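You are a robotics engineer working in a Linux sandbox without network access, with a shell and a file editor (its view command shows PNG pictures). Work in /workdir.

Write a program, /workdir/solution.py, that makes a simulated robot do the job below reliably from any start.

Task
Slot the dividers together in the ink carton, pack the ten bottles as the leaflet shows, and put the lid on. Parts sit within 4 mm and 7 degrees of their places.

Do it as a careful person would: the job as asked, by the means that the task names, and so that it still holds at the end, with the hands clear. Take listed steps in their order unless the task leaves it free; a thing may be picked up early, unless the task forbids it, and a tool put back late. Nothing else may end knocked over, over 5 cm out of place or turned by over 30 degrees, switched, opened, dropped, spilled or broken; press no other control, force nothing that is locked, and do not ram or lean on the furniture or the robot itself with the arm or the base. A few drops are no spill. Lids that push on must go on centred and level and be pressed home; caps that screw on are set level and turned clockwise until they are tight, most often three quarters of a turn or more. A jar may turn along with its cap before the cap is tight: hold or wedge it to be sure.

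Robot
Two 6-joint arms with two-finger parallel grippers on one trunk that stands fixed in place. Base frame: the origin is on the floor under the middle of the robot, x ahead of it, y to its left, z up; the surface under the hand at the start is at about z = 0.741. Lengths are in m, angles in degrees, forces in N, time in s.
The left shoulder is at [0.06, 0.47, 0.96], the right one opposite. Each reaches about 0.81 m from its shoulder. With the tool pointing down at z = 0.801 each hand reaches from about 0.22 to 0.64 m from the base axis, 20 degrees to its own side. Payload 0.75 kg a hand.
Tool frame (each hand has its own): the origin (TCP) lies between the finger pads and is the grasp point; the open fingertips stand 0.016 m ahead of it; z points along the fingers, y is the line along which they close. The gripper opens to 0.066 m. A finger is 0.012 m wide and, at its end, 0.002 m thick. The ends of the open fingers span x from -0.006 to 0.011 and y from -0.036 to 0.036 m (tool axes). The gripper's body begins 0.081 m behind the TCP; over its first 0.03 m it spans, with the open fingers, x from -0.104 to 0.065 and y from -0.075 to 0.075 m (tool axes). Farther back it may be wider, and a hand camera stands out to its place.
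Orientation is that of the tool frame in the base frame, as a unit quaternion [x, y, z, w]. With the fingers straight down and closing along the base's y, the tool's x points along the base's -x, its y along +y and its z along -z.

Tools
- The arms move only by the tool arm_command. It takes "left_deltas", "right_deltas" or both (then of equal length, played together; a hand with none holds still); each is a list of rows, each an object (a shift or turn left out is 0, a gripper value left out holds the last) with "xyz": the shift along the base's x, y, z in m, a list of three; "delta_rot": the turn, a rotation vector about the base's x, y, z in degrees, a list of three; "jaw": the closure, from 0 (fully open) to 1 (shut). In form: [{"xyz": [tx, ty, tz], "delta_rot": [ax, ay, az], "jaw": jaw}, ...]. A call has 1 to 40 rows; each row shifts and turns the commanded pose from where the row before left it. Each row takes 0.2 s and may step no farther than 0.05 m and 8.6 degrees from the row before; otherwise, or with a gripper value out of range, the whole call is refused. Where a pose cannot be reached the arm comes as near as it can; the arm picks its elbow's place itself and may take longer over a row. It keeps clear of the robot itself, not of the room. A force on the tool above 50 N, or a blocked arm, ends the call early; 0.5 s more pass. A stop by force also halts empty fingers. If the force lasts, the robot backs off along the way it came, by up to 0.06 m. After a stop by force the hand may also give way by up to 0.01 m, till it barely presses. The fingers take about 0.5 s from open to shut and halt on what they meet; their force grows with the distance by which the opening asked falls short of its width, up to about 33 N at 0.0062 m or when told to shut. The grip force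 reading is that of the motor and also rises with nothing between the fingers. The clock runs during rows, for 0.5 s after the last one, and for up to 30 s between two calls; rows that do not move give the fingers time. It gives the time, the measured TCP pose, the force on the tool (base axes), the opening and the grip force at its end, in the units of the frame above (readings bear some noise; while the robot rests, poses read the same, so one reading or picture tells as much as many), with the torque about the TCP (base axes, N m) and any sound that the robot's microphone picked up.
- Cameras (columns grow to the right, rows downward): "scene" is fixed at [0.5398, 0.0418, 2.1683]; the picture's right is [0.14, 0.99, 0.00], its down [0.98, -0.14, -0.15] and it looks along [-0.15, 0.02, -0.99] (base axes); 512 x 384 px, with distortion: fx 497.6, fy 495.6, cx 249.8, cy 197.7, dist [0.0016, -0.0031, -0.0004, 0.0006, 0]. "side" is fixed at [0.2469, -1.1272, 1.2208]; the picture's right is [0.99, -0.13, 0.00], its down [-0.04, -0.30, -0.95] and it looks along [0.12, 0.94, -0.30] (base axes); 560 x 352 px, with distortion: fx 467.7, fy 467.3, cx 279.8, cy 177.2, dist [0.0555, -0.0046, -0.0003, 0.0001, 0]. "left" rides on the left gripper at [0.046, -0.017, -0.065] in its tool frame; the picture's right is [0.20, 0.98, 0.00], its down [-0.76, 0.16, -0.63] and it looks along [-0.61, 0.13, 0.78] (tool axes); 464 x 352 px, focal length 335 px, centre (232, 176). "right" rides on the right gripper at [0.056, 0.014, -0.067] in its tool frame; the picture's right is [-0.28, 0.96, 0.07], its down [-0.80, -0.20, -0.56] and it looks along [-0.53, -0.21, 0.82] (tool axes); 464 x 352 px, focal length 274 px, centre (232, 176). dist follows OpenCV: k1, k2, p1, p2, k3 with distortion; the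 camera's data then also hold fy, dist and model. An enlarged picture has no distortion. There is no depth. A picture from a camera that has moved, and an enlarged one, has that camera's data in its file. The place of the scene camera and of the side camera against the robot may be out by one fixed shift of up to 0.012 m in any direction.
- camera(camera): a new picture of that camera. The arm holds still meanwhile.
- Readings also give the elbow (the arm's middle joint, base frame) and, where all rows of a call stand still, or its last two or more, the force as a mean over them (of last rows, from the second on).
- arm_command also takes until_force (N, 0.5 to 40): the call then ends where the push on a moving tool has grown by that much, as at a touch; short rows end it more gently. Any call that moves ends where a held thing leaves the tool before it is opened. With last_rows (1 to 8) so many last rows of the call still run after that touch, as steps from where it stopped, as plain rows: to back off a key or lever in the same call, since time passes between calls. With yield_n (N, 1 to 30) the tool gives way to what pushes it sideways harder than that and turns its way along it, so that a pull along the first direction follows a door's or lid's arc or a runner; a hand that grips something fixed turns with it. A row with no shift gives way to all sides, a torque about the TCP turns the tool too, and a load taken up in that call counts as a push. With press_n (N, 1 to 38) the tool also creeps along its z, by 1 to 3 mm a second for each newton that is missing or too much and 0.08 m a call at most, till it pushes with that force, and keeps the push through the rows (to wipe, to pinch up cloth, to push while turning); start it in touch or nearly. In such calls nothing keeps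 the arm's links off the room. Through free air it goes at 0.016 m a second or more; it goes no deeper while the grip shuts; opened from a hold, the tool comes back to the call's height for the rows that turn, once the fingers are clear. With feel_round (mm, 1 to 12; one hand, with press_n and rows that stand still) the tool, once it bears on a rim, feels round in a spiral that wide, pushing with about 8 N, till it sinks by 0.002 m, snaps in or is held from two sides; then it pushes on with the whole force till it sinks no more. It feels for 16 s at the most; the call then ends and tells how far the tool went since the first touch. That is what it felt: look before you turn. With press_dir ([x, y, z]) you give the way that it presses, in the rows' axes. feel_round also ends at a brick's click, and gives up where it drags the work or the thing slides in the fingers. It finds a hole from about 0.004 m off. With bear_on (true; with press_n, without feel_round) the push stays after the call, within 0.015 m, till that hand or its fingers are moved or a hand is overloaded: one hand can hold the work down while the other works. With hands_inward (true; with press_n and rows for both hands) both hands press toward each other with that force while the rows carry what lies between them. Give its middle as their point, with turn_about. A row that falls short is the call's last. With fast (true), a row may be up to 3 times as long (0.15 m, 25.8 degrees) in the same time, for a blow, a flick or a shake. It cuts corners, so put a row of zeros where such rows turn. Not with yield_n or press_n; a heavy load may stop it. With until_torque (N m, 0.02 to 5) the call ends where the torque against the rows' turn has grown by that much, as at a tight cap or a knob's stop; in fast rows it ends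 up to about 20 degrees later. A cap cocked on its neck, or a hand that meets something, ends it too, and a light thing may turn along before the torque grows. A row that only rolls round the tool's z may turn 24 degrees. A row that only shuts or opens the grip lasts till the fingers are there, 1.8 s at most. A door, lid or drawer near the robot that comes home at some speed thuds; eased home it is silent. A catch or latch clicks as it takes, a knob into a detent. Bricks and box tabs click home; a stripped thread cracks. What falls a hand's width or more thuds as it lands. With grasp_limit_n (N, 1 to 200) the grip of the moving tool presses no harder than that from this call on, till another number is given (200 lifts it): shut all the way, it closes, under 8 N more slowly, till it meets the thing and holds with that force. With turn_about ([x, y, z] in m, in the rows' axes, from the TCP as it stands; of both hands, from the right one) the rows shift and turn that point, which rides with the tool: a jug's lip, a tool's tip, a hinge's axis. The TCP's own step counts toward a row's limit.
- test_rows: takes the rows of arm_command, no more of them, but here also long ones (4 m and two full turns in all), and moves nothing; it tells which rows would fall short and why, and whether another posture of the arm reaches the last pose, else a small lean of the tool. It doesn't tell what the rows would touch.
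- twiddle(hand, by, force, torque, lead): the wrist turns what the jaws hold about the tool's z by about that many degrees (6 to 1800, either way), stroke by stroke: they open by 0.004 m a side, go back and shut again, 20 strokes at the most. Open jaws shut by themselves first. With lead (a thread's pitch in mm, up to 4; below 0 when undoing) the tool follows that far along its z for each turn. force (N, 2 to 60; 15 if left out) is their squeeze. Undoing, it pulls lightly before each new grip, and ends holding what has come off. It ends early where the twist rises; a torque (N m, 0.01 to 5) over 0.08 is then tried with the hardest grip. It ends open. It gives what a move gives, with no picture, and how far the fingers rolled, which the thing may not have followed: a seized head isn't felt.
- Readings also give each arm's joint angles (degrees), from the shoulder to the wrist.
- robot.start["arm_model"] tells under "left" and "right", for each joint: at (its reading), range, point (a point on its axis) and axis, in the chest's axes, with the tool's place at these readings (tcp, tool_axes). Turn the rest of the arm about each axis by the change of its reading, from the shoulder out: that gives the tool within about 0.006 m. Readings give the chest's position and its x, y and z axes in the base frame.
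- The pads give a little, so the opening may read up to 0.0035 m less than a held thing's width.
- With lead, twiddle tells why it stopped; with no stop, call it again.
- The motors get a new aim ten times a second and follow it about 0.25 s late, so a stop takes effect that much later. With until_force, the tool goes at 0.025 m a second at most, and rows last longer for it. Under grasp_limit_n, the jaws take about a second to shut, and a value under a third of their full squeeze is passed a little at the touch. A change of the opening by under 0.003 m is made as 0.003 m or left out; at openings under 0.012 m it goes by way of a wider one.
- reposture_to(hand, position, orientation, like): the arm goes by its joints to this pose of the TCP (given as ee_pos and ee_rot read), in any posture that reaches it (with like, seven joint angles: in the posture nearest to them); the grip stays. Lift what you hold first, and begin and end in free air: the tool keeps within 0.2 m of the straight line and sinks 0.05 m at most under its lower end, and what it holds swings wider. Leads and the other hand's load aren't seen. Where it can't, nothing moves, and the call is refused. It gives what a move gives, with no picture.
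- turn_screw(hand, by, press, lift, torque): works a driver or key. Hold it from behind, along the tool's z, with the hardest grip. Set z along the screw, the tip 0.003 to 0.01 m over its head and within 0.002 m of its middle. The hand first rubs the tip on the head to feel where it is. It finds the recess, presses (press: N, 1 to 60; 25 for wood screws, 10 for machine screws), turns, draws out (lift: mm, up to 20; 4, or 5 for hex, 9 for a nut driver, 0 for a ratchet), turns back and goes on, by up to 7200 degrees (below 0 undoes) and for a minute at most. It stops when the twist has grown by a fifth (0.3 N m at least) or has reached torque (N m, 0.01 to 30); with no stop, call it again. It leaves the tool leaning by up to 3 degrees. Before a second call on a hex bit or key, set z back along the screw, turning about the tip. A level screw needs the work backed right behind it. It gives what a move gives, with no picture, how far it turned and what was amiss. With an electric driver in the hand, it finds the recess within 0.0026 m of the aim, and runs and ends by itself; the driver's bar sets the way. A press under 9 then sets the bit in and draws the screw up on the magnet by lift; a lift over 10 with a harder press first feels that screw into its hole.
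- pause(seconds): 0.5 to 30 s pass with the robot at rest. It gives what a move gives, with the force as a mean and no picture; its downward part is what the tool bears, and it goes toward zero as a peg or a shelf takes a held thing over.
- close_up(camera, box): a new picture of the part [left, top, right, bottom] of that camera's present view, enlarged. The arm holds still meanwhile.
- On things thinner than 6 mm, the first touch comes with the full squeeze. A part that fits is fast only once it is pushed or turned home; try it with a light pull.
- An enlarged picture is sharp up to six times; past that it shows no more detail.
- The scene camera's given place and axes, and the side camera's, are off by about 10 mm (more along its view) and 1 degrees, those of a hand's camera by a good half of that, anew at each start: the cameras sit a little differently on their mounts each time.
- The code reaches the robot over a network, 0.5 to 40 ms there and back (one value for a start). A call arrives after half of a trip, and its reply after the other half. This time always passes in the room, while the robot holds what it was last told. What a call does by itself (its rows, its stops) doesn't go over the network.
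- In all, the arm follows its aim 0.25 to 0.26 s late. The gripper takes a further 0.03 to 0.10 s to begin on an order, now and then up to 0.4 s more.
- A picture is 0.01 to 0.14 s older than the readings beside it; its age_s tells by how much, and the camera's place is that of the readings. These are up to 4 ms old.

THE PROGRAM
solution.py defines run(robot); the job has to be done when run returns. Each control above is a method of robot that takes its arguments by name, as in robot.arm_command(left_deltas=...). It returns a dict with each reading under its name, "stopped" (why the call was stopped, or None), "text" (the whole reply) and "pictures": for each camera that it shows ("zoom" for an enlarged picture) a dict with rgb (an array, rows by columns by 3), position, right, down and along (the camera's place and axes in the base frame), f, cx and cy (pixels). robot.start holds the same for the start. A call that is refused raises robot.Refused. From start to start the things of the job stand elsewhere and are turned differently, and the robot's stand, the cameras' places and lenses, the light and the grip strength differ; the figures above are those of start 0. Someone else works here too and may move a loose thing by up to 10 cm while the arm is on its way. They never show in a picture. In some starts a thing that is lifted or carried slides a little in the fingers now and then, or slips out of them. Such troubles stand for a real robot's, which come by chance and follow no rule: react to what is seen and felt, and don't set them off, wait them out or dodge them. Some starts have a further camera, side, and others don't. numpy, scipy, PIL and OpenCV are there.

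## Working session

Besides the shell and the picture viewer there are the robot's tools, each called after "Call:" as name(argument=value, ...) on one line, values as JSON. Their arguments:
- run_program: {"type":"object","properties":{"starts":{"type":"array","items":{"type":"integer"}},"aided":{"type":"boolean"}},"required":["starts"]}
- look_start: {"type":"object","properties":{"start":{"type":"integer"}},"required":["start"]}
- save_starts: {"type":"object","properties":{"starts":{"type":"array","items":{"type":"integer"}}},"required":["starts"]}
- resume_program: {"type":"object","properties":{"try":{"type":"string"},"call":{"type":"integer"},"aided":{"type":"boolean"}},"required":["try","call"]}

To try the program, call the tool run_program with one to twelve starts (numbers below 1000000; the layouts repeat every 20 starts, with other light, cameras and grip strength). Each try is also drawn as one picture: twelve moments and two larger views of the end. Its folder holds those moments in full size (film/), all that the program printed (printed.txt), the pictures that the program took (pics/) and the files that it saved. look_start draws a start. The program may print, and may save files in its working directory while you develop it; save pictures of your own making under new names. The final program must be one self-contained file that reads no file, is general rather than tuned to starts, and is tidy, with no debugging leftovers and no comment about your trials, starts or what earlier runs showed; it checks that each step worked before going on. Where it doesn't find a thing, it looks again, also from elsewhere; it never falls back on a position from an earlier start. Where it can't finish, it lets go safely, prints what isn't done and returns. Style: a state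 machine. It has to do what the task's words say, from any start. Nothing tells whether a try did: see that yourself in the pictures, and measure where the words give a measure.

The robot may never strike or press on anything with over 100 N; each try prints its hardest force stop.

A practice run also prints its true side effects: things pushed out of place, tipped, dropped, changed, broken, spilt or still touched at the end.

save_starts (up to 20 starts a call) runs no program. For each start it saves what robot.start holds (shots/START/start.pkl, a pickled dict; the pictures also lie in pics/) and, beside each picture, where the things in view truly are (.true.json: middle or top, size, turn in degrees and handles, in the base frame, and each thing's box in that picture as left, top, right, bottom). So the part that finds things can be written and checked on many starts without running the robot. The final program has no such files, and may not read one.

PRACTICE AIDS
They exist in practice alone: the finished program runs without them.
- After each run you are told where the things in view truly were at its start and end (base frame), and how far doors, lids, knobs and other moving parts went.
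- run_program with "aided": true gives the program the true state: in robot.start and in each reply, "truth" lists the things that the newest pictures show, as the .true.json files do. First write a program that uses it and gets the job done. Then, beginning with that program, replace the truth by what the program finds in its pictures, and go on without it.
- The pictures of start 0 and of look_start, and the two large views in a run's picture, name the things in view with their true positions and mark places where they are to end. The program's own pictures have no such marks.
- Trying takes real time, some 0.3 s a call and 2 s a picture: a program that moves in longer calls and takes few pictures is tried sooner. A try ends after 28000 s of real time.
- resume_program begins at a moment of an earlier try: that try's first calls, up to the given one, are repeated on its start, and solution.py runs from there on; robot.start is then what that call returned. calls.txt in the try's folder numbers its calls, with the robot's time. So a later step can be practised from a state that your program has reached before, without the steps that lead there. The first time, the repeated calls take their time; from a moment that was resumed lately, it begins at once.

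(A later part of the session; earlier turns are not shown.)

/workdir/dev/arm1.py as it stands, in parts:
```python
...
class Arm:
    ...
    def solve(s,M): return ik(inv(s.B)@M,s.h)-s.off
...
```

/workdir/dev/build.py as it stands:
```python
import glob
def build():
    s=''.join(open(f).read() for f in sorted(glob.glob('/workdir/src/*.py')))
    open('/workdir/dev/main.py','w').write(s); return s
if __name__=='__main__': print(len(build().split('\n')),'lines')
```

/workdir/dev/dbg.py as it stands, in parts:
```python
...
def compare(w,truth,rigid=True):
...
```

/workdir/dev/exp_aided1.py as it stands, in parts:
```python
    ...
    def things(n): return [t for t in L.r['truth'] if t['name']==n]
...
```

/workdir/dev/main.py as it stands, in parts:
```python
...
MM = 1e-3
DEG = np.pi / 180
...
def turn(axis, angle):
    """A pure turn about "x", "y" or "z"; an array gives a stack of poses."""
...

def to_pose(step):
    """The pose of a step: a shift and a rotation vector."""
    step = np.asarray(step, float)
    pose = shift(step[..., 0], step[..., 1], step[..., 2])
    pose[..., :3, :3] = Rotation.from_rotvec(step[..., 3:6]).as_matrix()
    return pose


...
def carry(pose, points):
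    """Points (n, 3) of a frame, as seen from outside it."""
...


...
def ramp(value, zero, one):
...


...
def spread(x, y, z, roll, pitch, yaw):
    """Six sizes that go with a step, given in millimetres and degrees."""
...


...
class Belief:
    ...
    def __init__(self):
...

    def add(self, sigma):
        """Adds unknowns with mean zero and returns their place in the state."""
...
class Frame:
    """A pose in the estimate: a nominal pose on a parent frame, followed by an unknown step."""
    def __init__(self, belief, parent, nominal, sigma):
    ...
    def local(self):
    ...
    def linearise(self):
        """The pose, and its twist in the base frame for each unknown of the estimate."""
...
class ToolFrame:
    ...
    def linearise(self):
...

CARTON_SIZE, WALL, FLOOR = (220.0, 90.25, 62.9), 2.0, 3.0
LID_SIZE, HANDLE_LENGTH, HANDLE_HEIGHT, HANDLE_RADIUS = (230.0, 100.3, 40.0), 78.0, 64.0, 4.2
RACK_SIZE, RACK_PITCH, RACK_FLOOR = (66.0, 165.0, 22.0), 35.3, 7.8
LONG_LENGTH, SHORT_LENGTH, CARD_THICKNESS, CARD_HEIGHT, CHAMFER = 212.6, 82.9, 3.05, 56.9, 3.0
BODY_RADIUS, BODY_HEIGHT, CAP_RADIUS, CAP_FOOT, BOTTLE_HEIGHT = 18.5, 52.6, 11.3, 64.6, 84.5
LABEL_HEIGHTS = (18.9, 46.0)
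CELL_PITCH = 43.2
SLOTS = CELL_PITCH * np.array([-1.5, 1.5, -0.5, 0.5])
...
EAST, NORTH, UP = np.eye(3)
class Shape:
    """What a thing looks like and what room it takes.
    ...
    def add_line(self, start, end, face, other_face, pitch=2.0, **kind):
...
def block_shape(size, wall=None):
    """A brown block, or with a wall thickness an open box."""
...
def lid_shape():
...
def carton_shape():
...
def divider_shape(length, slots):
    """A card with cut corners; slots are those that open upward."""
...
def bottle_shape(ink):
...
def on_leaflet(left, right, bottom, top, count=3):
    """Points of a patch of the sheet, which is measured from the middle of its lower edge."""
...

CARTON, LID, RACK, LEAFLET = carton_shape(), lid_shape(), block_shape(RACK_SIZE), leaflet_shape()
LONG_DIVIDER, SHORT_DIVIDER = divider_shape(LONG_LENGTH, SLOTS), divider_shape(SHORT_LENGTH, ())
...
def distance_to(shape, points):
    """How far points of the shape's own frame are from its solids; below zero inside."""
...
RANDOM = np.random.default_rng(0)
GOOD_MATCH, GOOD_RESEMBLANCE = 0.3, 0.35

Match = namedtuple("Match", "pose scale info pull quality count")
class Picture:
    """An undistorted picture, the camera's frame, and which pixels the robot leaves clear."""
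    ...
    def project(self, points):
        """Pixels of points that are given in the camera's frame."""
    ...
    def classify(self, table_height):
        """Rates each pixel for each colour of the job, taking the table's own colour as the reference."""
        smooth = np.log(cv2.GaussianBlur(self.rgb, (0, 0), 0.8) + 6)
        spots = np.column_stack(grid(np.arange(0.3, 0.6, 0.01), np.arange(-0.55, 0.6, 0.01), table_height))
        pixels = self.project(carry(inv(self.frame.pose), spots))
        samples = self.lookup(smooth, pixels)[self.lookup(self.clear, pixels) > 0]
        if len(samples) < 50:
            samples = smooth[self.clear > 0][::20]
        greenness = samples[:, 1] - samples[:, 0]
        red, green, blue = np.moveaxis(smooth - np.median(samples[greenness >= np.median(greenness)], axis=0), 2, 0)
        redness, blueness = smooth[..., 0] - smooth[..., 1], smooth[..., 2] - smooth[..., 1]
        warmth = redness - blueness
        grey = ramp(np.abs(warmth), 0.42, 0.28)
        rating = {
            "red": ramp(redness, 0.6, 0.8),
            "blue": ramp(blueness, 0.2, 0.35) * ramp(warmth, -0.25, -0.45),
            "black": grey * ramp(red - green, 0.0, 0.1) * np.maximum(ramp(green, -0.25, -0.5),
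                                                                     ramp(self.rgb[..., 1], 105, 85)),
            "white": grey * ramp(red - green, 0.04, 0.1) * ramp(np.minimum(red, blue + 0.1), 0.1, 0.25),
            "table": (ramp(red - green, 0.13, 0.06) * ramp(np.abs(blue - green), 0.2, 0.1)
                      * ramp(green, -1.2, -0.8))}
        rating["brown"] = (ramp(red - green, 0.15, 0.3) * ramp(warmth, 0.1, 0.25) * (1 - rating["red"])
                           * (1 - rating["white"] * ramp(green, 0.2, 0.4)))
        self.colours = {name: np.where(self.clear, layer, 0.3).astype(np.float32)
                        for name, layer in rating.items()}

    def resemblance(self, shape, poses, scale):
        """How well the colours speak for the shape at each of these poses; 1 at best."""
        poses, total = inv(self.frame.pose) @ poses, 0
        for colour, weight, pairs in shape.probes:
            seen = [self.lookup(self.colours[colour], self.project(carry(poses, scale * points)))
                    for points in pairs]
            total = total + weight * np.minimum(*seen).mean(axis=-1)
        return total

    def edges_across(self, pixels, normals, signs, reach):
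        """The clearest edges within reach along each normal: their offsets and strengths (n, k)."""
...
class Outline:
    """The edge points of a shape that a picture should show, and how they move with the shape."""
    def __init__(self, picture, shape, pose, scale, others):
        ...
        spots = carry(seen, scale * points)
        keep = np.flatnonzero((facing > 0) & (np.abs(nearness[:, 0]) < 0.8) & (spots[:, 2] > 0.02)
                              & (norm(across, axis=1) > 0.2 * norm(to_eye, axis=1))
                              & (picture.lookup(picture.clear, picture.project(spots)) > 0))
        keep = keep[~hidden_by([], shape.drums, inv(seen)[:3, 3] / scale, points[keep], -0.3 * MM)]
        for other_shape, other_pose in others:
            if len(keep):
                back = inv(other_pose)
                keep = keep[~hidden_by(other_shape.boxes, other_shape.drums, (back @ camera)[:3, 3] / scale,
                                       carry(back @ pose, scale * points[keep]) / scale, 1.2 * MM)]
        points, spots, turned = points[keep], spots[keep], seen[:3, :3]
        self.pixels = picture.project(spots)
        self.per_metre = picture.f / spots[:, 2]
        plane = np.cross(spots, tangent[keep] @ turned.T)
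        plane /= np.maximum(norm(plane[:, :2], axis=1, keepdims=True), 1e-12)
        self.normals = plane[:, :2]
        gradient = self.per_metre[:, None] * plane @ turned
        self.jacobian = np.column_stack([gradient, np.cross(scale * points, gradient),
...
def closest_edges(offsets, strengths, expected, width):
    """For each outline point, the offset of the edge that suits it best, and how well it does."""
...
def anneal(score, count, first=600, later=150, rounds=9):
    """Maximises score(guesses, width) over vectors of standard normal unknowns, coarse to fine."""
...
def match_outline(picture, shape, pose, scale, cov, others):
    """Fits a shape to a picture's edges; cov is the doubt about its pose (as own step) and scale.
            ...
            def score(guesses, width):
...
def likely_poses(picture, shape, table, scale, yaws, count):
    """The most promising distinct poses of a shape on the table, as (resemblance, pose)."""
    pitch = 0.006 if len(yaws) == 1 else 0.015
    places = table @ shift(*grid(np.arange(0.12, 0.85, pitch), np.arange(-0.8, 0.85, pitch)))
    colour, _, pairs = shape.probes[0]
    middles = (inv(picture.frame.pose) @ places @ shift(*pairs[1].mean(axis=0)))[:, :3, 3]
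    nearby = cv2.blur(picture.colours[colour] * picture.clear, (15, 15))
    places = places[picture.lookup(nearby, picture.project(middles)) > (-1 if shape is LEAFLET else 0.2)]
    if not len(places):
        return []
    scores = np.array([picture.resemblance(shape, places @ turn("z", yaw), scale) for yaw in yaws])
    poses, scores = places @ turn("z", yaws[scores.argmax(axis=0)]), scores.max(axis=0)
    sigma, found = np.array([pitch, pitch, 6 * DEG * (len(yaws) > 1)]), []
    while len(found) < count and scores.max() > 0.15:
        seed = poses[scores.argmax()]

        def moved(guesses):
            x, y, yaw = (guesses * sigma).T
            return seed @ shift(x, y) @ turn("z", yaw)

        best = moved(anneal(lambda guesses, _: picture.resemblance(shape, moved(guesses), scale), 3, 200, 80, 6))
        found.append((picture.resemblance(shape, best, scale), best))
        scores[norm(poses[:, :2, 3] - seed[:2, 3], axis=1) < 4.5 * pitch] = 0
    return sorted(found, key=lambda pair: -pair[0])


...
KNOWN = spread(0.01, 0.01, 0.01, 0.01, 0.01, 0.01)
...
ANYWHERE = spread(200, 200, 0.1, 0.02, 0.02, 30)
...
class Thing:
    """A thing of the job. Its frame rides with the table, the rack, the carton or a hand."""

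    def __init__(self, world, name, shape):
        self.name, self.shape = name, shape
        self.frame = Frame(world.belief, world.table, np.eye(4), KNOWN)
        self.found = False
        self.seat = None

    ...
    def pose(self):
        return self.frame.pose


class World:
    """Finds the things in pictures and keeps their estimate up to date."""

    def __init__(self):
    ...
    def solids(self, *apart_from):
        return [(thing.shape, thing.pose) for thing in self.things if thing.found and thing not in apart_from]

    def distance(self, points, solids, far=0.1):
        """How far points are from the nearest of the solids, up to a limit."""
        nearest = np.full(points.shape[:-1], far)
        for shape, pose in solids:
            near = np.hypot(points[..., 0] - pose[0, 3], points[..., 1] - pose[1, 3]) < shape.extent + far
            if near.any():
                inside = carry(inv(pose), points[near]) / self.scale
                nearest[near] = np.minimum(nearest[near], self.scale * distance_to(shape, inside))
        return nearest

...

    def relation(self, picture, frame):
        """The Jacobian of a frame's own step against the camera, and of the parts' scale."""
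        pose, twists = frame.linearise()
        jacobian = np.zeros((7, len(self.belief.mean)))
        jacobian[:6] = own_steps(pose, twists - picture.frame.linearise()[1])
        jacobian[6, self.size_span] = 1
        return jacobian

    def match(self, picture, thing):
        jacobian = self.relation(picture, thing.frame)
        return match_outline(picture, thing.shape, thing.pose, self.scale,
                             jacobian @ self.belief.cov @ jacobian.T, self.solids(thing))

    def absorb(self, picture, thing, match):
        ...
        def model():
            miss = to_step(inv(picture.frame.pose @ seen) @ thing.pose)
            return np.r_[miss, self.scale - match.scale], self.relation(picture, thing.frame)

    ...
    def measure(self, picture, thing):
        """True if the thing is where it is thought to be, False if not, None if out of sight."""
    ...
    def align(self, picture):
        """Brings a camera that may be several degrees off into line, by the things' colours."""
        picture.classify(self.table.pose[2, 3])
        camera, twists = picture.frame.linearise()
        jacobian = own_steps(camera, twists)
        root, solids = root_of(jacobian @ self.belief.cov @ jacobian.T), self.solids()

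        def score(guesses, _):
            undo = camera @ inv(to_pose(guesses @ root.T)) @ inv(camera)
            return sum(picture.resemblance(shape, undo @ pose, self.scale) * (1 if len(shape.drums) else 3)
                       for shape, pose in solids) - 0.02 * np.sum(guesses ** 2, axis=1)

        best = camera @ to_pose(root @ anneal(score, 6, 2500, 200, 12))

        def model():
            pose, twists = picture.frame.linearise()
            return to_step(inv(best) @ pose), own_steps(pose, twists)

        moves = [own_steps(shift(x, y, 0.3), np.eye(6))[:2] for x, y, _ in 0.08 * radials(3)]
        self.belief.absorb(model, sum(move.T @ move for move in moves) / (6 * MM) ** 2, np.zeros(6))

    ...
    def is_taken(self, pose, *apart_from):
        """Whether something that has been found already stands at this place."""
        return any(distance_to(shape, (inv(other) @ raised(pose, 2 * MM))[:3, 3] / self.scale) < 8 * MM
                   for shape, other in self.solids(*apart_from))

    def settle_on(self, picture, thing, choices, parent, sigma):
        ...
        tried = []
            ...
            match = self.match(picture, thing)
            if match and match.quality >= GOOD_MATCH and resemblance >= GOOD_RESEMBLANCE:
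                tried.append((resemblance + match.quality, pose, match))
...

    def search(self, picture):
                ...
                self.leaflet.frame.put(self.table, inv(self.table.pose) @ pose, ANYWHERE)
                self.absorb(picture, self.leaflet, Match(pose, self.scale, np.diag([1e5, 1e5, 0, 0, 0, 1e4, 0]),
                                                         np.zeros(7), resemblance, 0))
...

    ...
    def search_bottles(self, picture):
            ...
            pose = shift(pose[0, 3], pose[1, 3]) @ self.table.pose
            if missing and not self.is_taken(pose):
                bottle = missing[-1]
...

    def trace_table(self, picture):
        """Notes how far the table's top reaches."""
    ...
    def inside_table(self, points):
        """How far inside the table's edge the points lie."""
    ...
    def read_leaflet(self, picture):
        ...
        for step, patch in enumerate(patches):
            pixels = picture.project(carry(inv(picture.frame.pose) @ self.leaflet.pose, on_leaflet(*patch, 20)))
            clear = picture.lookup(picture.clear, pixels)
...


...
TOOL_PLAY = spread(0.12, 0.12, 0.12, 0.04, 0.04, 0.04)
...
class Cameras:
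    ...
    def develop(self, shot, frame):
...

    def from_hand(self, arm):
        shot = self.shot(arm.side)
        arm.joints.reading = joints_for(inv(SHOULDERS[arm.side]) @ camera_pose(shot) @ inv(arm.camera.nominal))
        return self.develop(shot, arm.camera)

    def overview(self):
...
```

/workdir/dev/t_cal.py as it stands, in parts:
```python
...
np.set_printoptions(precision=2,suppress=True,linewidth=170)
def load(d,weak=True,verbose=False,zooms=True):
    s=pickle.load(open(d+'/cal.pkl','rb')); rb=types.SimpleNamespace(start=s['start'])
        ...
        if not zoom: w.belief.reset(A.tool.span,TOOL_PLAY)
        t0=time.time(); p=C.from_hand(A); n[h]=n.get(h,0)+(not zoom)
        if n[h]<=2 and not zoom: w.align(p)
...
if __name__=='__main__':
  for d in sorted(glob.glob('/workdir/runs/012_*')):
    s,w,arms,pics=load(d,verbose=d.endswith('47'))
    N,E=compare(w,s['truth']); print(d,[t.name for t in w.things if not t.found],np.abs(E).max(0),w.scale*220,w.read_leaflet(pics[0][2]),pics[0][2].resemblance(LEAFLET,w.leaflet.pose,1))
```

View /workdir/v/m.png

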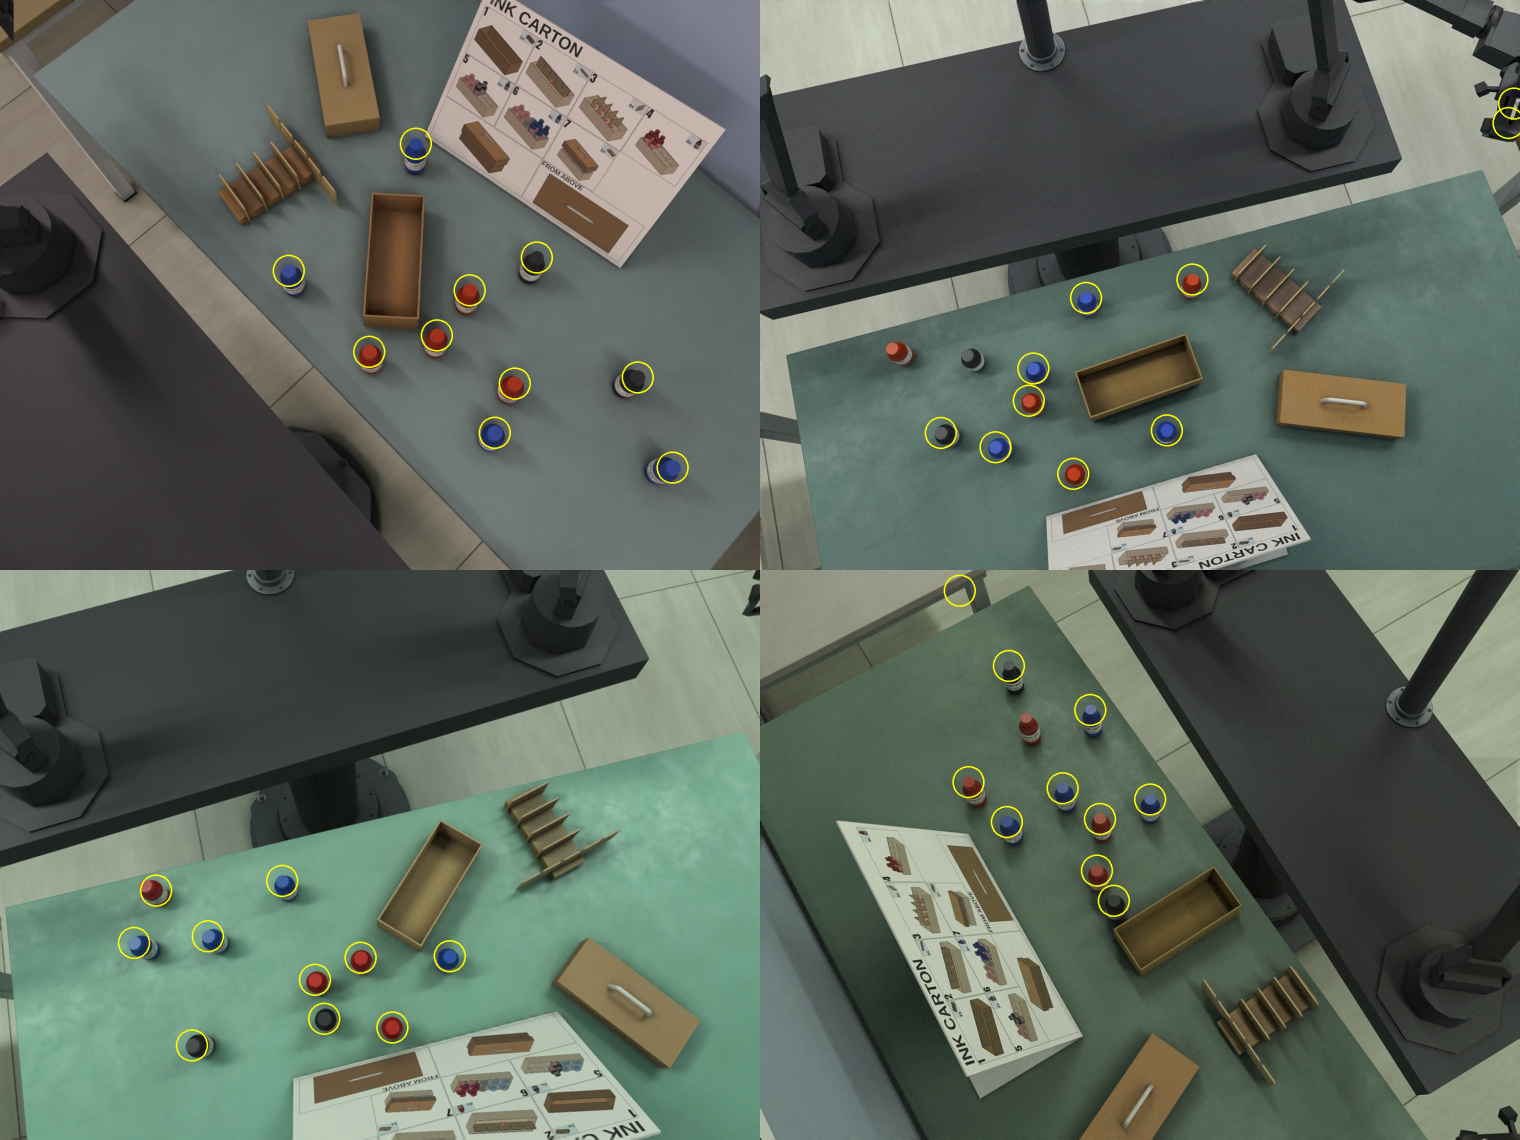

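View /workdir/v/m2.png

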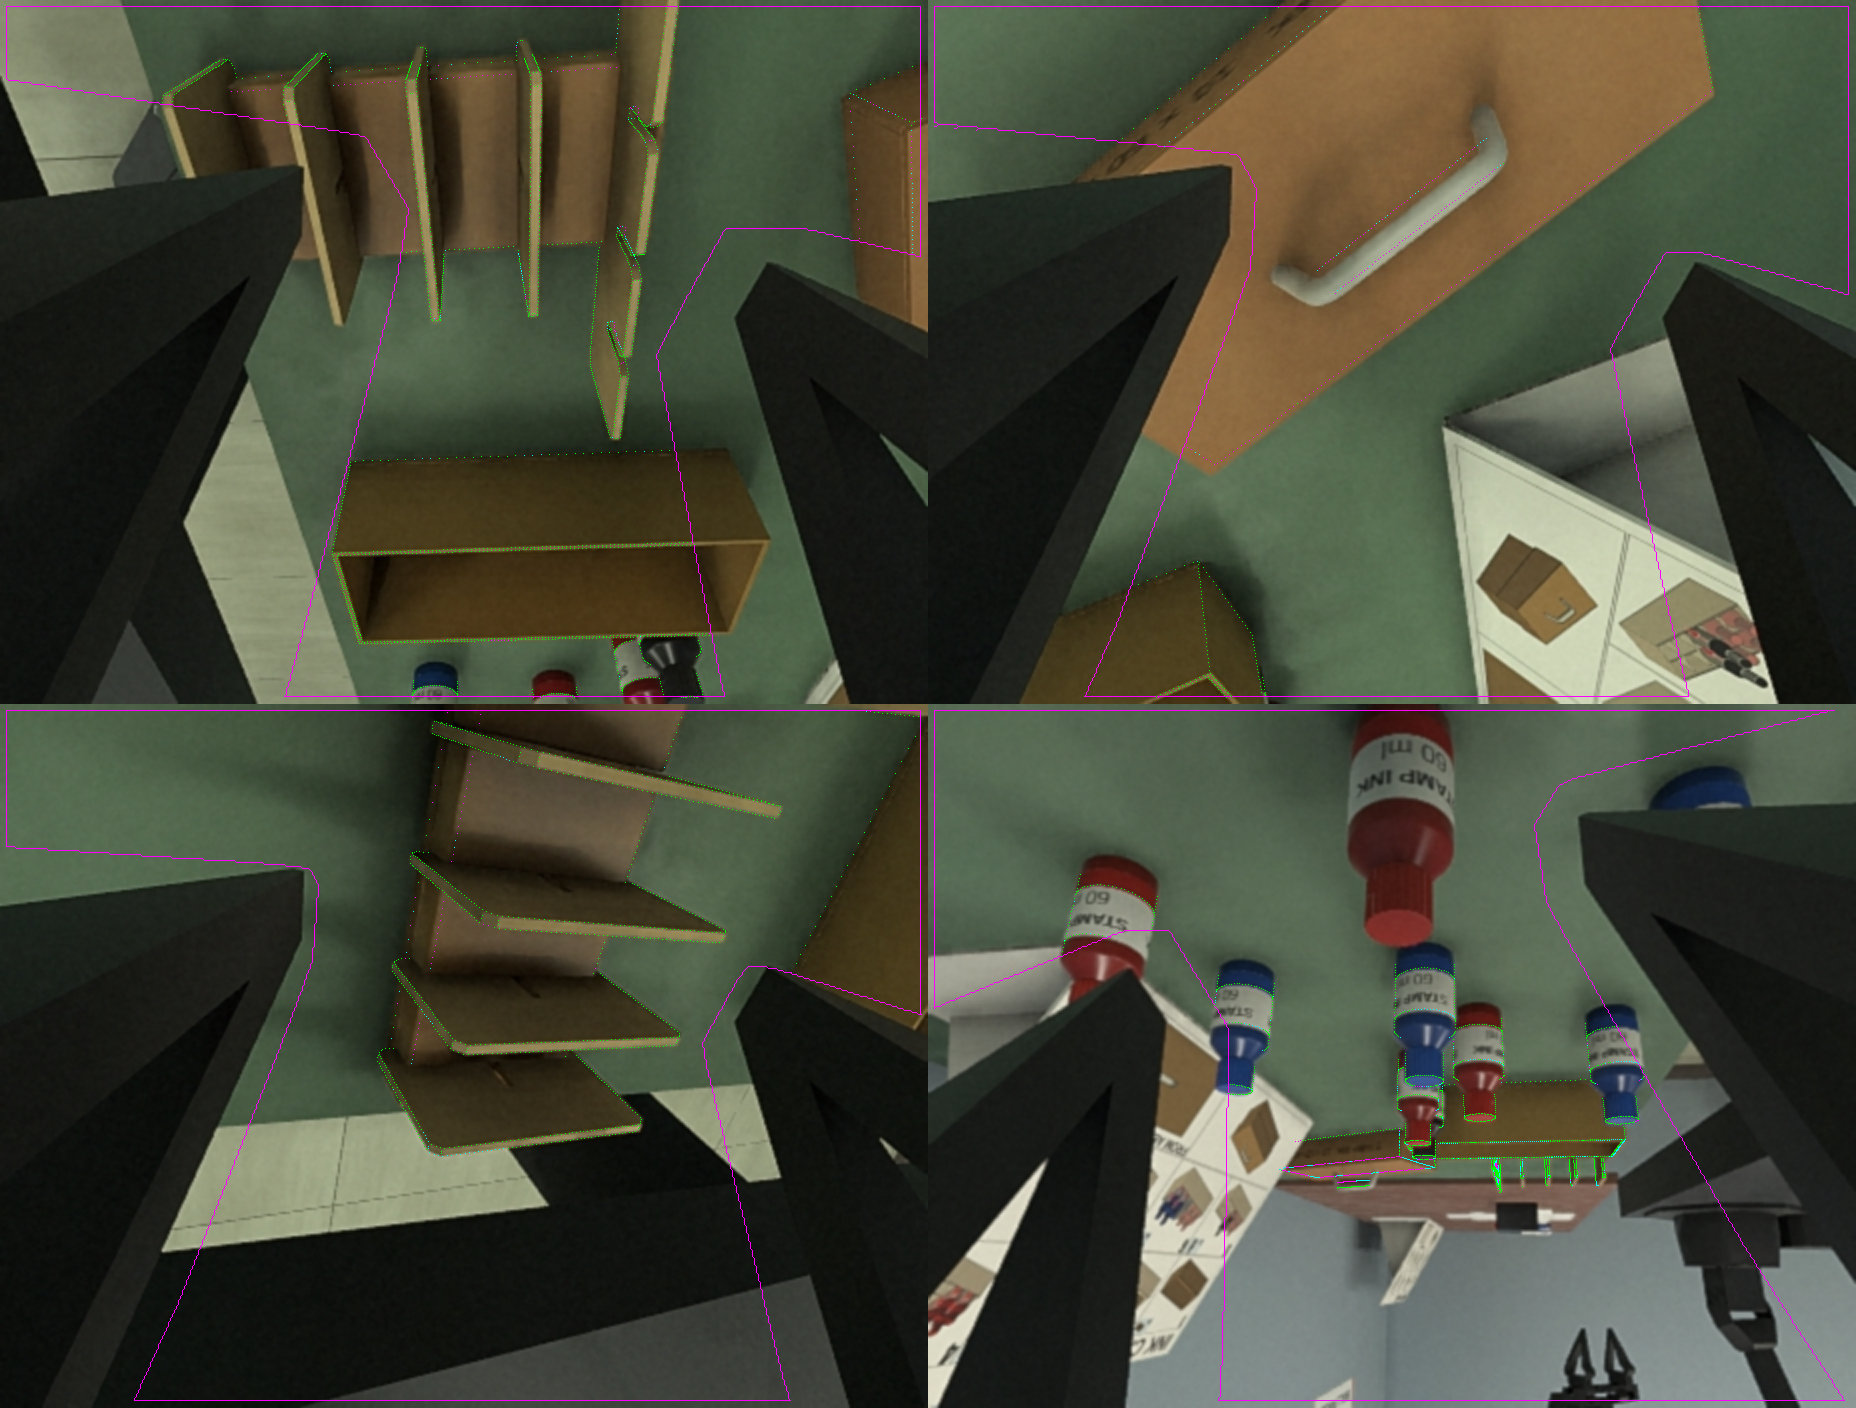

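```bash
cd /workdir && cat > dev/ed.py <<'E'
def rep(f,*pairs):
    f='/workdir/src/'+f if '/' not in f else f
    import glob; f=glob.glob(f+'*')[0]; s=open(f).read()
    for a,b in zip(pairs[::2],pairs[1::2]):
        assert s.count(a)==1,(s.count(a),a)
        s=s.replace(a,b)
    open(f,'w').write(s)
def between(f,a,b,new):
    import glob; f=glob.glob('/workdir/src/'+f+'*')[0]; s=open(f).read()
    i=s.index(a); j=s.index(b,i) if b else len(s)
    open(f,'w').write(s[:i]+new+s[j:])
E
cd dev && python3 - <<'E'
from ed import *
rep('30','''    def resemblance(self, shape, poses, scale):''','''    def resemblance(self, shape, poses):''',
'carry(poses, scale * points)))','carry(poses, points)))',
'''(back @ camera)[:3, 3] / scale,
                                       carry(back @ pose, scale * points[keep]) / scale, 1.2 * MM)]''','''(back @ camera)[:3, 3],
                                       carry(back @ pose, scale * points[keep]), 1.2 * MM)]''',
'places @ turn("z", yaw), scale)','places @ turn("z", yaw) @ stretch(scale))',
'''        best = moved(anneal(lambda guesses, _: picture.resemblance(shape, moved(guesses), scale), 3, 200, 80, 6))
        found.append((picture.resemblance(shape, best, scale), best))
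''','''        def score(guesses, _=None):
            return picture.resemblance(shape, moved(guesses) @ stretch(scale))

        best = anneal(score, 3, 200, 80, 6)
        found.append((score(best), moved(best)))
''')
rep('10','def to_pose(','''def stretch(scale):
    return np.diag([scale, scale, scale, 1.0])


def to_pose(''')
rep('40','''    def __init__(self, world, name, shape):
        self.name, self.shape = name, shape
        self.frame = Frame(world.belief, world.table, np.eye(4), KNOWN)
''','''    def __init__(self, world, name, shape, frame=None):
        self.world, self.name, self.shape = world, name, shape
        self.frame = frame or Frame(world.belief, world.table, np.eye(4), KNOWN)
        self.of_the_set = shape not in (LEAFLET, OPEN_FINGERS)
''','''        return self.frame.pose
''','''        return self.frame.pose

    @property
    def scale(self):
        return self.world.scale if self.of_the_set else 1.0
''','''        return [(thing.shape, thing.pose) for thing in self.things if thing.found and thing not in apart_from]''',
'''        return [(thing.shape, thing.pose @ stretch(thing.scale))
                for thing in self.things if thing.found and thing not in apart_from]''',
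'''                inside = carry(inv(pose), points[near]) / self.scale
                nearest[near] = np.minimum(nearest[near], self.scale * distance_to(shape, inside))''',
'''                nearest[near] = np.minimum(nearest[near], distance_to(shape, carry(inv(pose), points[near])))''',
'''    def relation(self, picture, frame):
        """The Jacobian of a frame's own step against the camera, and of the parts' scale."""
        pose, twists = frame.linearise()''','''    def relation(self, picture, thing):
        """The Jacobian of a thing's own step against the camera, and of its scale."""
        pose, twists = thing.frame.linearise()''','self.size_span] = 1','self.size_span] = thing.of_the_set',
'''self.relation(picture, thing.frame)
        return match_outline(picture, thing.shape, thing.pose, self.scale,''','''self.relation(picture, thing)
        return match_outline(picture, thing.shape, thing.pose, thing.scale,''',
'self.scale - match.scale], self.relation(picture, thing.frame)','thing.scale - match.scale], self.relation(picture, thing)',
'undo @ pose, self.scale)','undo @ pose)','[:3, 3] / self.scale) < 8','[:3, 3]) < 8','Match(pose, self.scale, np','Match(pose, 1.0, np',
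'''            pixels = picture.project(carry(inv(picture.frame.pose) @ self.leaflet.pose, on_leaflet(*patch, 20)))''',
'''            points = carry(self.leaflet.pose, on_leaflet(*patch, 20) * MM)
            pixels = picture.project(carry(inv(picture.frame.pose), points))''',
'match.quality >= GOOD_MATCH and resemblance','match.quality >= SURE_MATCH and resemblance')
rep('30','GOOD_MATCH, GOOD_RESEMBLANCE = 0.3, 0.35','GOOD_MATCH, SURE_MATCH, GOOD_RESEMBLANCE = 0.4, 0.4, 0.35')
rep('20','''CARTON, LID, RACK, LEAFLET =''','''FT = [15.5, 6.0, -6.0, 33.0, 35.0, 21.0, -21.0, 36.0, 54.0]


def fingers_shape():
    """The edges of the open fingers that their camera sees against the table."""
    shape = Shape()
    for side in (-1, 1):
        tip = [(FT[2], side * FT[3], FT[0]), (FT[1], side * FT[3], FT[0]), (FT[1], side * FT[4], FT[0])]
        for a, b in (tip[:2], (tip[0], (FT[6], side * FT[7], -29)), (tip[2], (FT[5], side * FT[8], -29))):
            shape.add_line(a, b if b[2] > 0 else np.add(a, 0.6 * np.subtract(b, a)), UP, -UP, pitch=0.7)
    return shape


OPEN_FINGERS = fingers_shape()
CARTON, LID, RACK, LEAFLET =''','(230.0, 100.3, 40.0), 78.0, 64.0, 4.2','(231.0, 101.3, 42.0), 78.0, 70.0, 4.2','(66.0, 165.0, 22.0)','(69.0, 168.0, 22.0)')
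E
cd .. && sed -i 's/w.leaflet.pose,1)/w.leaflet.pose)/' dev/t_cal.py && cat > dev/t_dims.py <<'E'
from t_cal import *
import main as M
names=[('CARTON_SIZE',1),('CARTON_SIZE',2),('WALL',None),('LID_SIZE',0),('LID_SIZE',1),('LID_SIZE',2),('HANDLE_HEIGHT',None),('HANDLE_RADIUS',None),('RACK_SIZE',0),('RACK_SIZE',1),('RACK_SIZE',2),
('LONG_LENGTH',None),('SHORT_LENGTH',None),('CARD_THICKNESS',None),('CARD_HEIGHT',None),('CHAMFER',None),('CELL_PITCH',None),('BODY_RADIUS',None),('BODY_HEIGHT',None),('CAP_RADIUS',None),('BOTTLE_HEIGHT',None),('LABEL_HEIGHTS',0),('LABEL_HEIGHTS',1)]+[('FT',k) for k in range(9)]
def get(): return np.array([getattr(M,n) if k is None else getattr(M,n)[k] for n,k in names],float)
def shapes(v):
    for (n,k),x in zip(names,v):
        if k is None: setattr(M,n,x)
        else: l=list(getattr(M,n)); l[k]=x; setattr(M,n,tuple(l))
    return {'carton':carton_shape(),'lid':lid_shape(),'rack':block_shape(M.RACK_SIZE),'long':divider_shape(M.LONG_LENGTH,M.CELL_PITCH*np.array([-1.5,1.5,-.5,.5])),'short':divider_shape(M.SHORT_LENGTH,()),'bottle':bottle_shape('red'),'fingers':fingers_shape()}
key=lambda t:'bottle' if 'bottle' in t.name else t.name.split()[0]
data=[load(d) for d in sorted(glob.glob('/workdir/runs/012_*'))]
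v=get()+0.013; v0=v.copy(); K=len(v); plays=[np.zeros((30,6)) for _ in data]; PP=np.zeros(2)
for it,width in enumerate((12,12,8,8,5,4,3,2,2)):
    S1=[shapes(v+np.eye(K)[k]*1e-4) for k in range(K)]; S0=shapes(v)
    HD=np.eye(K+2)/9; bD=np.r_[(v0-v)/9,0,0]; back=[]; res={}
    for (s,w,arms,pics),play in zip(data,plays):
        b=w.belief; N=len(b.mean); n=N+180+K+2; H=np.zeros((n,n)); g=np.zeros(n); sig=np.ones(N)
        for A in arms.values():
            sig[A.joints.span]=A.joints.OFFSETS; sig[A.joints.shoulder.span]=spread(10,4,1.5,.4,.4,1e-3); sig[A.camera.span]=spread(5,5,8,.7,.7,.7); sig[A.tool.span]=1
        sig[pics[0][2].frame.span]=spread(12,12,20,1,1,1); sig[w.table.span]=spread(1e-3,1e-3,8,1e-3,1e-3,1e-3)
        for t in w.things: sig[t.frame.span]=spread(20,5,3,1,1,2) if 'div' in t.name else ANYWHERE
        sig=np.r_[sig,np.tile(TOOL_PLAY*2,30)]; H[range(N+180),range(N+180)]=sig**-2.; g[:N+180]=-np.r_[b.mean,play.ravel()]/sig**2
        for i,(A,r,p) in enumerate(pics):
            j=(i-1)//2; ts=[t for t in w.things[:-1] if t.found]
            if not hasattr(p,'c0'): p.c0=p.centre.copy()
            p.centre=p.c0+PP
            if A: A.joints.reading=r; b.mean[A.tool.span]=play[j]; ts.append(Thing(w,'fingers',OPEN_FINGERS,A.tool))
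            for t in ts:
                f=t.name=='fingers'; cl=p.clear
                if f: p.clear=np.pad(np.ones(np.subtract(cl.shape,6),'u1'),3)
                oth=[] if f else [x for x in w.solids(t) if norm(x[1][:2,3]-t.pose[:2,3])<0.3]; o=Outline(p,S0[key(t)],t.pose,t.scale,oth); c=len(o.pixels)
                if c>=25 and o.per_metre.mean()>750:
                    noise=np.hypot(.35,.1e-3*o.per_metre); wd=np.minimum(width*noise*(2 if f else 1),(3 if t.name not in('lid','rack','fingers') else 99)*noise)
                    off,st=p.edges_across(o.pixels,o.normals,o.signs,int(min(50,max(5,2*wd.max())))); fo,su=closest_edges(off,st,np.zeros(c),wd)
                    if su.mean()>0.25:
                        J=np.zeros((c,n)); J[:,:N]=o.jacobian@w.relation(p,t)
                        if A: J[:,N+6*j:N+6*j+6]=J[:,A.tool.span]; J[:,A.tool.span]=0
                        for k in range(K):
                            e=S1[k][key(t)]
                            if e.edges.shape==S0[key(t)].edges.shape and np.abs(e.edges-S0[key(t)].edges).max()>0:
                                o1=Outline(p,e,t.pose,t.scale,oth)
                                if len(o1.pixels)==c: J[:,N+180+k]=np.sum((o1.pixels-o.pixels)*o.normals,1)/1e-4
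                        J[:,-2:]=o.normals
                        W=su/noise**2/(2+c/30); nz=np.flatnonzero(np.abs(J).max(0)); Jn=J[:,nz]; H[np.ix_(nz,nz)]+=Jn.T*W@Jn; g[nz]+=Jn.T@(W*fo); res.setdefault(key(t),[]).append(su.mean())
                p.clear=cl
        m=N+180; X=np.linalg.solve(H[:m,:m],np.c_[H[:m,m:],g[:m]]); HD+=H[m:,m:]-H[m:,:m]@X[:,:-1]; bD+=g[m:]-H[m:,:m]@X[:,-1]; back.append((b,N,play,X))
    dv=np.linalg.solve(HD,bD); v+=dv[:K]; PP+=dv[K:]
    for b,N,play,X in back: d=X[:,-1]-X[:,:-1]@dv; b.mean+=d[:N]; play+=d[N:].reshape(30,6)
    print(it,{k:round(float(np.mean(x)),2) for k,x in res.items()},np.abs(dv).max().round(2),flush=True)
for n_,x,e in zip(names,v,np.sqrt(np.diag(inv(HD)))): print(n_,'%.2f+-%.2f'%(x,e),end='; ')
print('pp',PP)
for (s,w,arms,pics),play in zip(data,plays):
    print('play',np.sqrt((play[:22]**2).mean(0))/spread(1,1,1,1,1,1),'L',w.scale*220,[u['size'][0] for u in s['truth'] if 'carton' in u['name']],np.abs(compare(w,s['truth'])[1]).max(0),[(t.frame.local[2,3]*1000/w.scale).round(1) for t in w.dividers[:2]])
    for A in arms.values(): print(' ',w.belief.mean[A.joints.span]/DEG,w.belief.mean[A.camera.span]/spread(1,1,1,1,1,1),w.belief.mean[A.joints.shoulder.span]/spread(1,1,1,1,1,1))
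E
time python3 dev/t_dims.py
```

```text
0 {'carton': 0.73, 'lid': 0.86, 'rack': 0.82, 'long': 0.75, 'short': 0.88, 'bottle': 0.74, 'fingers': 0.84} 3.41
1 {'carton': 0.88, 'lid': 0.93, 'rack': 0.88, 'long': 0.78, 'short': 0.9, 'bottle': 0.77, 'fingers': 0.89} 5.18
2 {'carton': 0.88, 'lid': 0.92, 'rack': 0.87, 'long': 0.79, 'short': 0.9, 'bottle': 0.78, 'fingers': 0.92} 1.97
3 {'carton': 0.87, 'lid': 0.93, 'rack': 0.87, 'long': 0.79, 'short': 0.9, 'bottle': 0.78, 'fingers': 0.94} 0.43
4 {'carton': 0.87, 'lid': 0.92, 'rack': 0.85, 'long': 0.79, 'short': 0.9, 'bottle': 0.78, 'fingers': 0.93} 0.34
5 {'carton': 0.88, 'lid': 0.92, 'rack': 0.84, 'long': 0.79, 'short': 0.9, 'bottle': 0.78, 'fingers': 0.92} 0.11
6 {'carton': 0.88, 'lid': 0.91, 'rack': 0.82, 'long': 0.79, 'short': 0.9, 'bottle': 0.78, 'fingers': 0.92} 0.15
7 {'carton': 0.86, 'lid': 0.89, 'rack': 0.78, 'long': 0.75, 'short': 0.89, 'bottle': 0.77, 'fingers': 0.91} 0.13
8 {'carton': 0.86, 'lid': 0.89, 'rack': 0.78, 'long': 0.75, 'short': 0.89, 'bottle': 0.77, 'fingers': 0.91} 0.06
('CARTON_SIZE', 1) 90.29+-0.03; ('CARTON_SIZE', 2) 62.60+-0.06; ('WALL', None) 2.80+-0.01; ('LID_SIZE', 0) 228.96+-0.13; ('LID_SIZE', 1) 99.12+-0.05; ('LID_SIZE', 2) 43.68+-0.07; ('HANDLE_HEIGHT', None) 67.64+-0.08; ('HANDLE_RADIUS', None) 3.82+-0.01; ('RACK_SIZE', 0) 68.31+-0.04; ('RACK_SIZE', 1) 172.73+-0.08; ('RACK_SIZE', 2) 21.01+-0.06; ('LONG_LENGTH', None) 212.76+-0.11; ('SHORT_LENGTH', None) 82.92+-0.04; ('CARD_THICKNESS', None) 2.89+-0.01; ('CARD_HEIGHT', None) 56.93+-0.07; ('CHAMFER', None) 2.93+-0.03; ('CELL_PITCH', None) 43.28+-0.03; ('BODY_RADIUS', None) 18.60+-0.01; ('BODY_HEIGHT', None) 53.92+-0.08; ('CAP_RADIUS', None) 11.15+-0.01; ('BOTTLE_HEIGHT', None) 84.23+-0.08; ('LABEL_HEIGHTS', 0) 19.73+-0.08; ('LABEL_HEIGHTS', 1) 47.01+-0.08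; ('FT', 0) 17.26+-0.22; ('FT', 1) 7.43+-0.10; ('FT', 2) -2.59+-0.11; ('FT', 3) 33.37+-0.07; ('FT', 4) 35.49+-0.14; ('FT', 5) 17.20+-0.11; ('FT', 6) -18.03+-0.21; ('FT', 7) 37.56+-0.11; ('FT', 8) 54.77+-0.26; pp [-0.03  0.02]
play [0.13 0.18 0.14 0.03 0.04 0.03] L 212.0131756224434 [0.212] [0.52 0.55 0.48] [np.float64(7.7), np.float64(7.7)]
  [ 0.37 -0.22  0.38  0.06  0.17 -2.5 ] [ 5.77 -1.95  0.11 -0.17  0.03  0.11] [ 0.08  2.54  0.52 -0.13  0.05  0.  ]
  [-0.83  0.22  0.08  4.02  0.27  0.14] [  0.37  -6.93 -12.4    0.4    0.11   0.08] [ 4.86 -1.9  -0.07  0.29 -0.41 -0.  ]
play [0.16 0.12 0.08 0.04 0.04 0.04] L 211.77868974523824 [0.212] [140.84  27.61   0.78] [np.float64(7.7), np.float64(7.7)]
  [-1.37 -0.26  0.14  4.81 -1.15 -4.75] [ 1.84  3.28  0.31 -0.04  0.13  0.12] [-2.97 -3.09 -0.8   0.26  0.15 -0.  ]
  [ 0.62  0.01  0.38 -1.69 -1.41 -0.5 ] [ 1.3  -3.09 -9.77 -0.11  0.43  0.22] [-0.11  2.62  0.88 -0.21 -0.1   0.  ]
play [0.27 0.26 0.47 0.05 0.08 0.1 ] L 207.55663576994908 [0.208] [0.81 1.02 0.27] [np.float64(7.5), np.float64(7.6)]
  [-0.55 -0.4  -0.05  2.78  0.92  0.06] [ 4.55 -1.12 10.94 -0.45 -0.08 -0.07] [-0.24  0.27 -1.66  0.15  0.38 -0.  ]
  [-0.16  0.4   0.25  3.07 -0.76 -1.47] [ 1.33 -0.18 -3.92 -0.32 -0.25 -0.45] [ 1.97 -1.69  1.83  0.59 -0.39 -0.  ]
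play [0.76 0.33 0.24 0.11 0.13 0.08] L 217.18396848048585 [0.218] [0.73 3.68 0.51] [np.float64(7.6), np.float64(7.8)]
  [-0.9  -0.23 -0.05  1.55 -1.07 -0.62] [ 0.74  5.    7.65  0.2  -0.51 -0.15] [-5.49 -0.64  0.92  0.09  0.33 -0.  ]
  [-0.68 -1.05  1.03  4.04  3.94 -2.64] [ 3.84  3.47  3.02 -0.8  -2.08  3.32] [11.62 -0.21 -1.09  0.07 -0.3  -0.  ]
real	2m49.479s
user	4m8.796s
sys	0m0.627s
```

```bash
cd /workdir/dev && python3 - <<'E'
from ed import *
between('20','CARTON_SIZE, WALL','SLOTS =','''CARTON_SIZE, WALL, FLOOR = (220.0, 90.3, 62.65), 2.85, 3.0
LID_SIZE, HANDLE_LENGTH, HANDLE_HEIGHT, HANDLE_RADIUS = (229.0, 99.15, 43.7), 78.0, 67.65, 3.85
RACK_SIZE, RACK_PITCH, RACK_FLOOR = (68.3, 172.7, 21.0), 35.3, 7.7
LONG_LENGTH, SHORT_LENGTH, CARD_THICKNESS, CARD_HEIGHT, CHAMFER = 212.7, 82.9, 2.9, 56.9, 2.95
BODY_RADIUS, BODY_HEIGHT, CAP_RADIUS, CAP_FOOT, BOTTLE_HEIGHT = 18.6, 53.9, 11.15, 65.0, 84.25
LABEL_HEIGHTS = (19.7, 47.0)
CELL_PITCH = 43.35
''')
rep('20','FT = [15.5, 6.0, -6.0, 33.0, 35.0, 21.0, -21.0, 36.0, 54.0]','FT = [17.26, 7.43, -2.59, 33.37, 35.49, 17.2, -18.03, 37.56, 54.77]')
rep('30','0.4, 0.4, 0.35','0.45, 0.58, 0.3','"red": ramp(redness, 0.6, 0.8),','"red": ramp(redness + 0.5 * np.minimum(blueness, 0), 0.3, 0.5),')
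rep('40','''        picture.classify(self.table.pose[2, 3])
        if not self.leaflet''','''        picture.classify(self.table.pose[2, 3])
        if self.table_edge is None:
            self.trace_table(picture)
        if not self.leaflet''','''            if missing and not self.is_taken(pose):''','''            if missing and not self.is_taken(pose) and self.inside_table(pose[:2, 3]) > -0.1:''',
'''        picture.classify(self.table.pose[2, 3])
        camera, twists''','''        picture.classify(self.table.pose[2, 3])
        camera, twists''')
rep('50','''        return self.develop(shot, arm.camera)
''','''        if with_fingers:
            self.world.measure(Picture(shot, arm.camera), Thing(self.world, "fingers", OPEN_FINGERS, arm.tool))
        return self.develop(shot, arm.camera)
''','def from_hand(self, arm):','def from_hand(self, arm, with_fingers=False):')
rep('/workdir/dev/t_cal.py','weak=True','weak=False','p=C.from_hand(A);','p=C.from_hand(A,h not in n);')
rep('/workdir/dev/t_dims.py','(12,12,8,8,5,4,3,2,2)','(3,2,2)')
E
export OMP_NUM_THREADS=1 OPENBLAS_NUM_THREADS=1; cd ..; python3 dev/t_dims.py | tail -14 & python3 dev/t_cal.py | grep workdir; wait
```

```text
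/workdir/runs/012_start101 [] [0.46 0.54 0.4 ] 212.05676915211097 None 0.5597308
/workdir/runs/012_start114 [] [0.49 0.58 0.38] 211.81887950157108 None 0.27831483
/workdir/runs/012_start126 [] [0.5  0.44 0.25] 207.10908880721703 ['blue', 'black', 'red'] 0.7685868
/workdir/runs/012_start47 ['black bottle'] [0.59 0.46 0.23] 217.2763380542368 ['red', 'black', 'blue'] 0.7021221
2 {'carton': 0.88, 'lid': 0.9, 'rack': 0.78, 'long': 0.76, 'short': 0.89, 'bottle': 0.85, 'fingers': 0.97} 0.03
('CARTON_SIZE', 1) 90.29+-0.03; ('CARTON_SIZE', 2) 62.60+-0.06; ('WALL', None) 2.80+-0.01; ('LID_SIZE', 0) 229.02+-0.14; ('LID_SIZE', 1) 99.19+-0.05; ('LID_SIZE', 2) 43.71+-0.07; ('HANDLE_HEIGHT', None) 67.67+-0.08; ('HANDLE_RADIUS', None) 3.82+-0.01; ('RACK_SIZE', 0) 68.31+-0.04; ('RACK_SIZE', 1) 172.76+-0.08; ('RACK_SIZE', 2) 21.04+-0.06; ('LONG_LENGTH', None) 212.79+-0.11; ('SHORT_LENGTH', None) 82.93+-0.04; ('CARD_THICKNESS', None) 2.89+-0.01; ('CARD_HEIGHT', None) 56.98+-0.07; ('CHAMFER', None) 2.93+-0.03; ('CELL_PITCH', None) 43.28+-0.03; ('BODY_RADIUS', None) 18.62+-0.01; ('BODY_HEIGHT', None) 53.88+-0.08; ('CAP_RADIUS', None) 11.15+-0.01; ('BOTTLE_HEIGHT', None) 84.26+-0.08; ('LABEL_HEIGHTS', 0) 19.76+-0.08; ('LABEL_HEIGHTS', 1) 47.10+-0.08; ('FT', 0) 17.05+-0.21; ('FT', 1) 7.99+-0.10; ('FT', 2) -2.11+-0.11; ('FT', 3) 33.33+-0.07; ('FT', 4) 35.11+-0.14; ('FT', 5) 17.27+-0.11; ('FT', 6) -18.07+-0.21; ('FT', 7) 37.65+-0.11; ('FT', 8) 55.20+-0.27; pp [-0.02  0.02]
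play [0.12 0.19 0.13 0.03 0.03 0.03] L 212.16568376295803 [0.212] [0.46 0.57 0.45] [np.float64(7.7), np.float64(7.6)]
  [ 0.38 -0.25  0.42  0.06  0.12 -2.49] [ 5.82 -2.18 -0.13 -0.18  0.05  0.11] [ 0.11  2.52  0.58 -0.1   0.06  0.  ]
  [-0.83  0.14  0.12  4.03  0.26  0.1 ] [  0.34  -7.14 -12.65   0.38   0.09   0.1 ] [ 4.89 -1.88 -0.13  0.24 -0.37 -0.  ]
play [0.13 0.1  0.08 0.03 0.03 0.04] L 211.91534661472537 [0.212] [0.52 0.65 0.4 ] [np.float64(7.7), np.float64(7.8)]
  [-1.36 -0.29  0.22  4.82 -1.21 -4.77] [ 1.89  3.07  0.06 -0.02  0.15  0.13] [-2.76 -3.21 -0.62  0.3   0.16 -0.  ]
  [ 0.61 -0.04  0.41 -1.68 -1.43 -0.55] [  1.27  -3.29 -10.06  -0.13   0.4    0.24] [-0.02  2.73  0.7  -0.24 -0.07  0.  ]
play [0.17 0.17 0.12 0.03 0.04 0.06] L 207.11304781772688 [0.208] [0.46 0.41 0.25] [np.float64(7.5), np.float64(7.5)]
  [-0.36 -0.4   0.05  2.8   0.91  0.06] [ 4.66 -1.35 10.69 -0.45 -0.09 -0.06] [ 0.39 -1.08  0.17  0.12  0.31 -0.  ]
  [-0.51 -0.44 -0.44  2.84 -0.33 -1.84] [ 1.25  0.13 -4.22  0.03 -0.26 -0.51] [ 1.44 -0.62 -0.09  0.24  0.58 -0.  ]
play [0.15 0.16 0.09 0.04 0.04 0.03] L 217.33799268271278 [0.218] [0.64 0.65 0.29] [np.float64(7.8), np.float64(7.8)]
  [-0.55 -0.23  0.01  1.57 -1.14 -0.61] [ 0.77  4.79  7.4   0.22 -0.49 -0.15] [-2.11  1.08  0.53  0.13  0.29 -0.  ]
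  [-1.08 -0.56 -0.26  3.64  3.35 -0.54] [ 0.74  2.36  0.74  0.03 -0.    0.44] [11.13 -1.68 -0.71  0.33  0.66 -0.  ]
```

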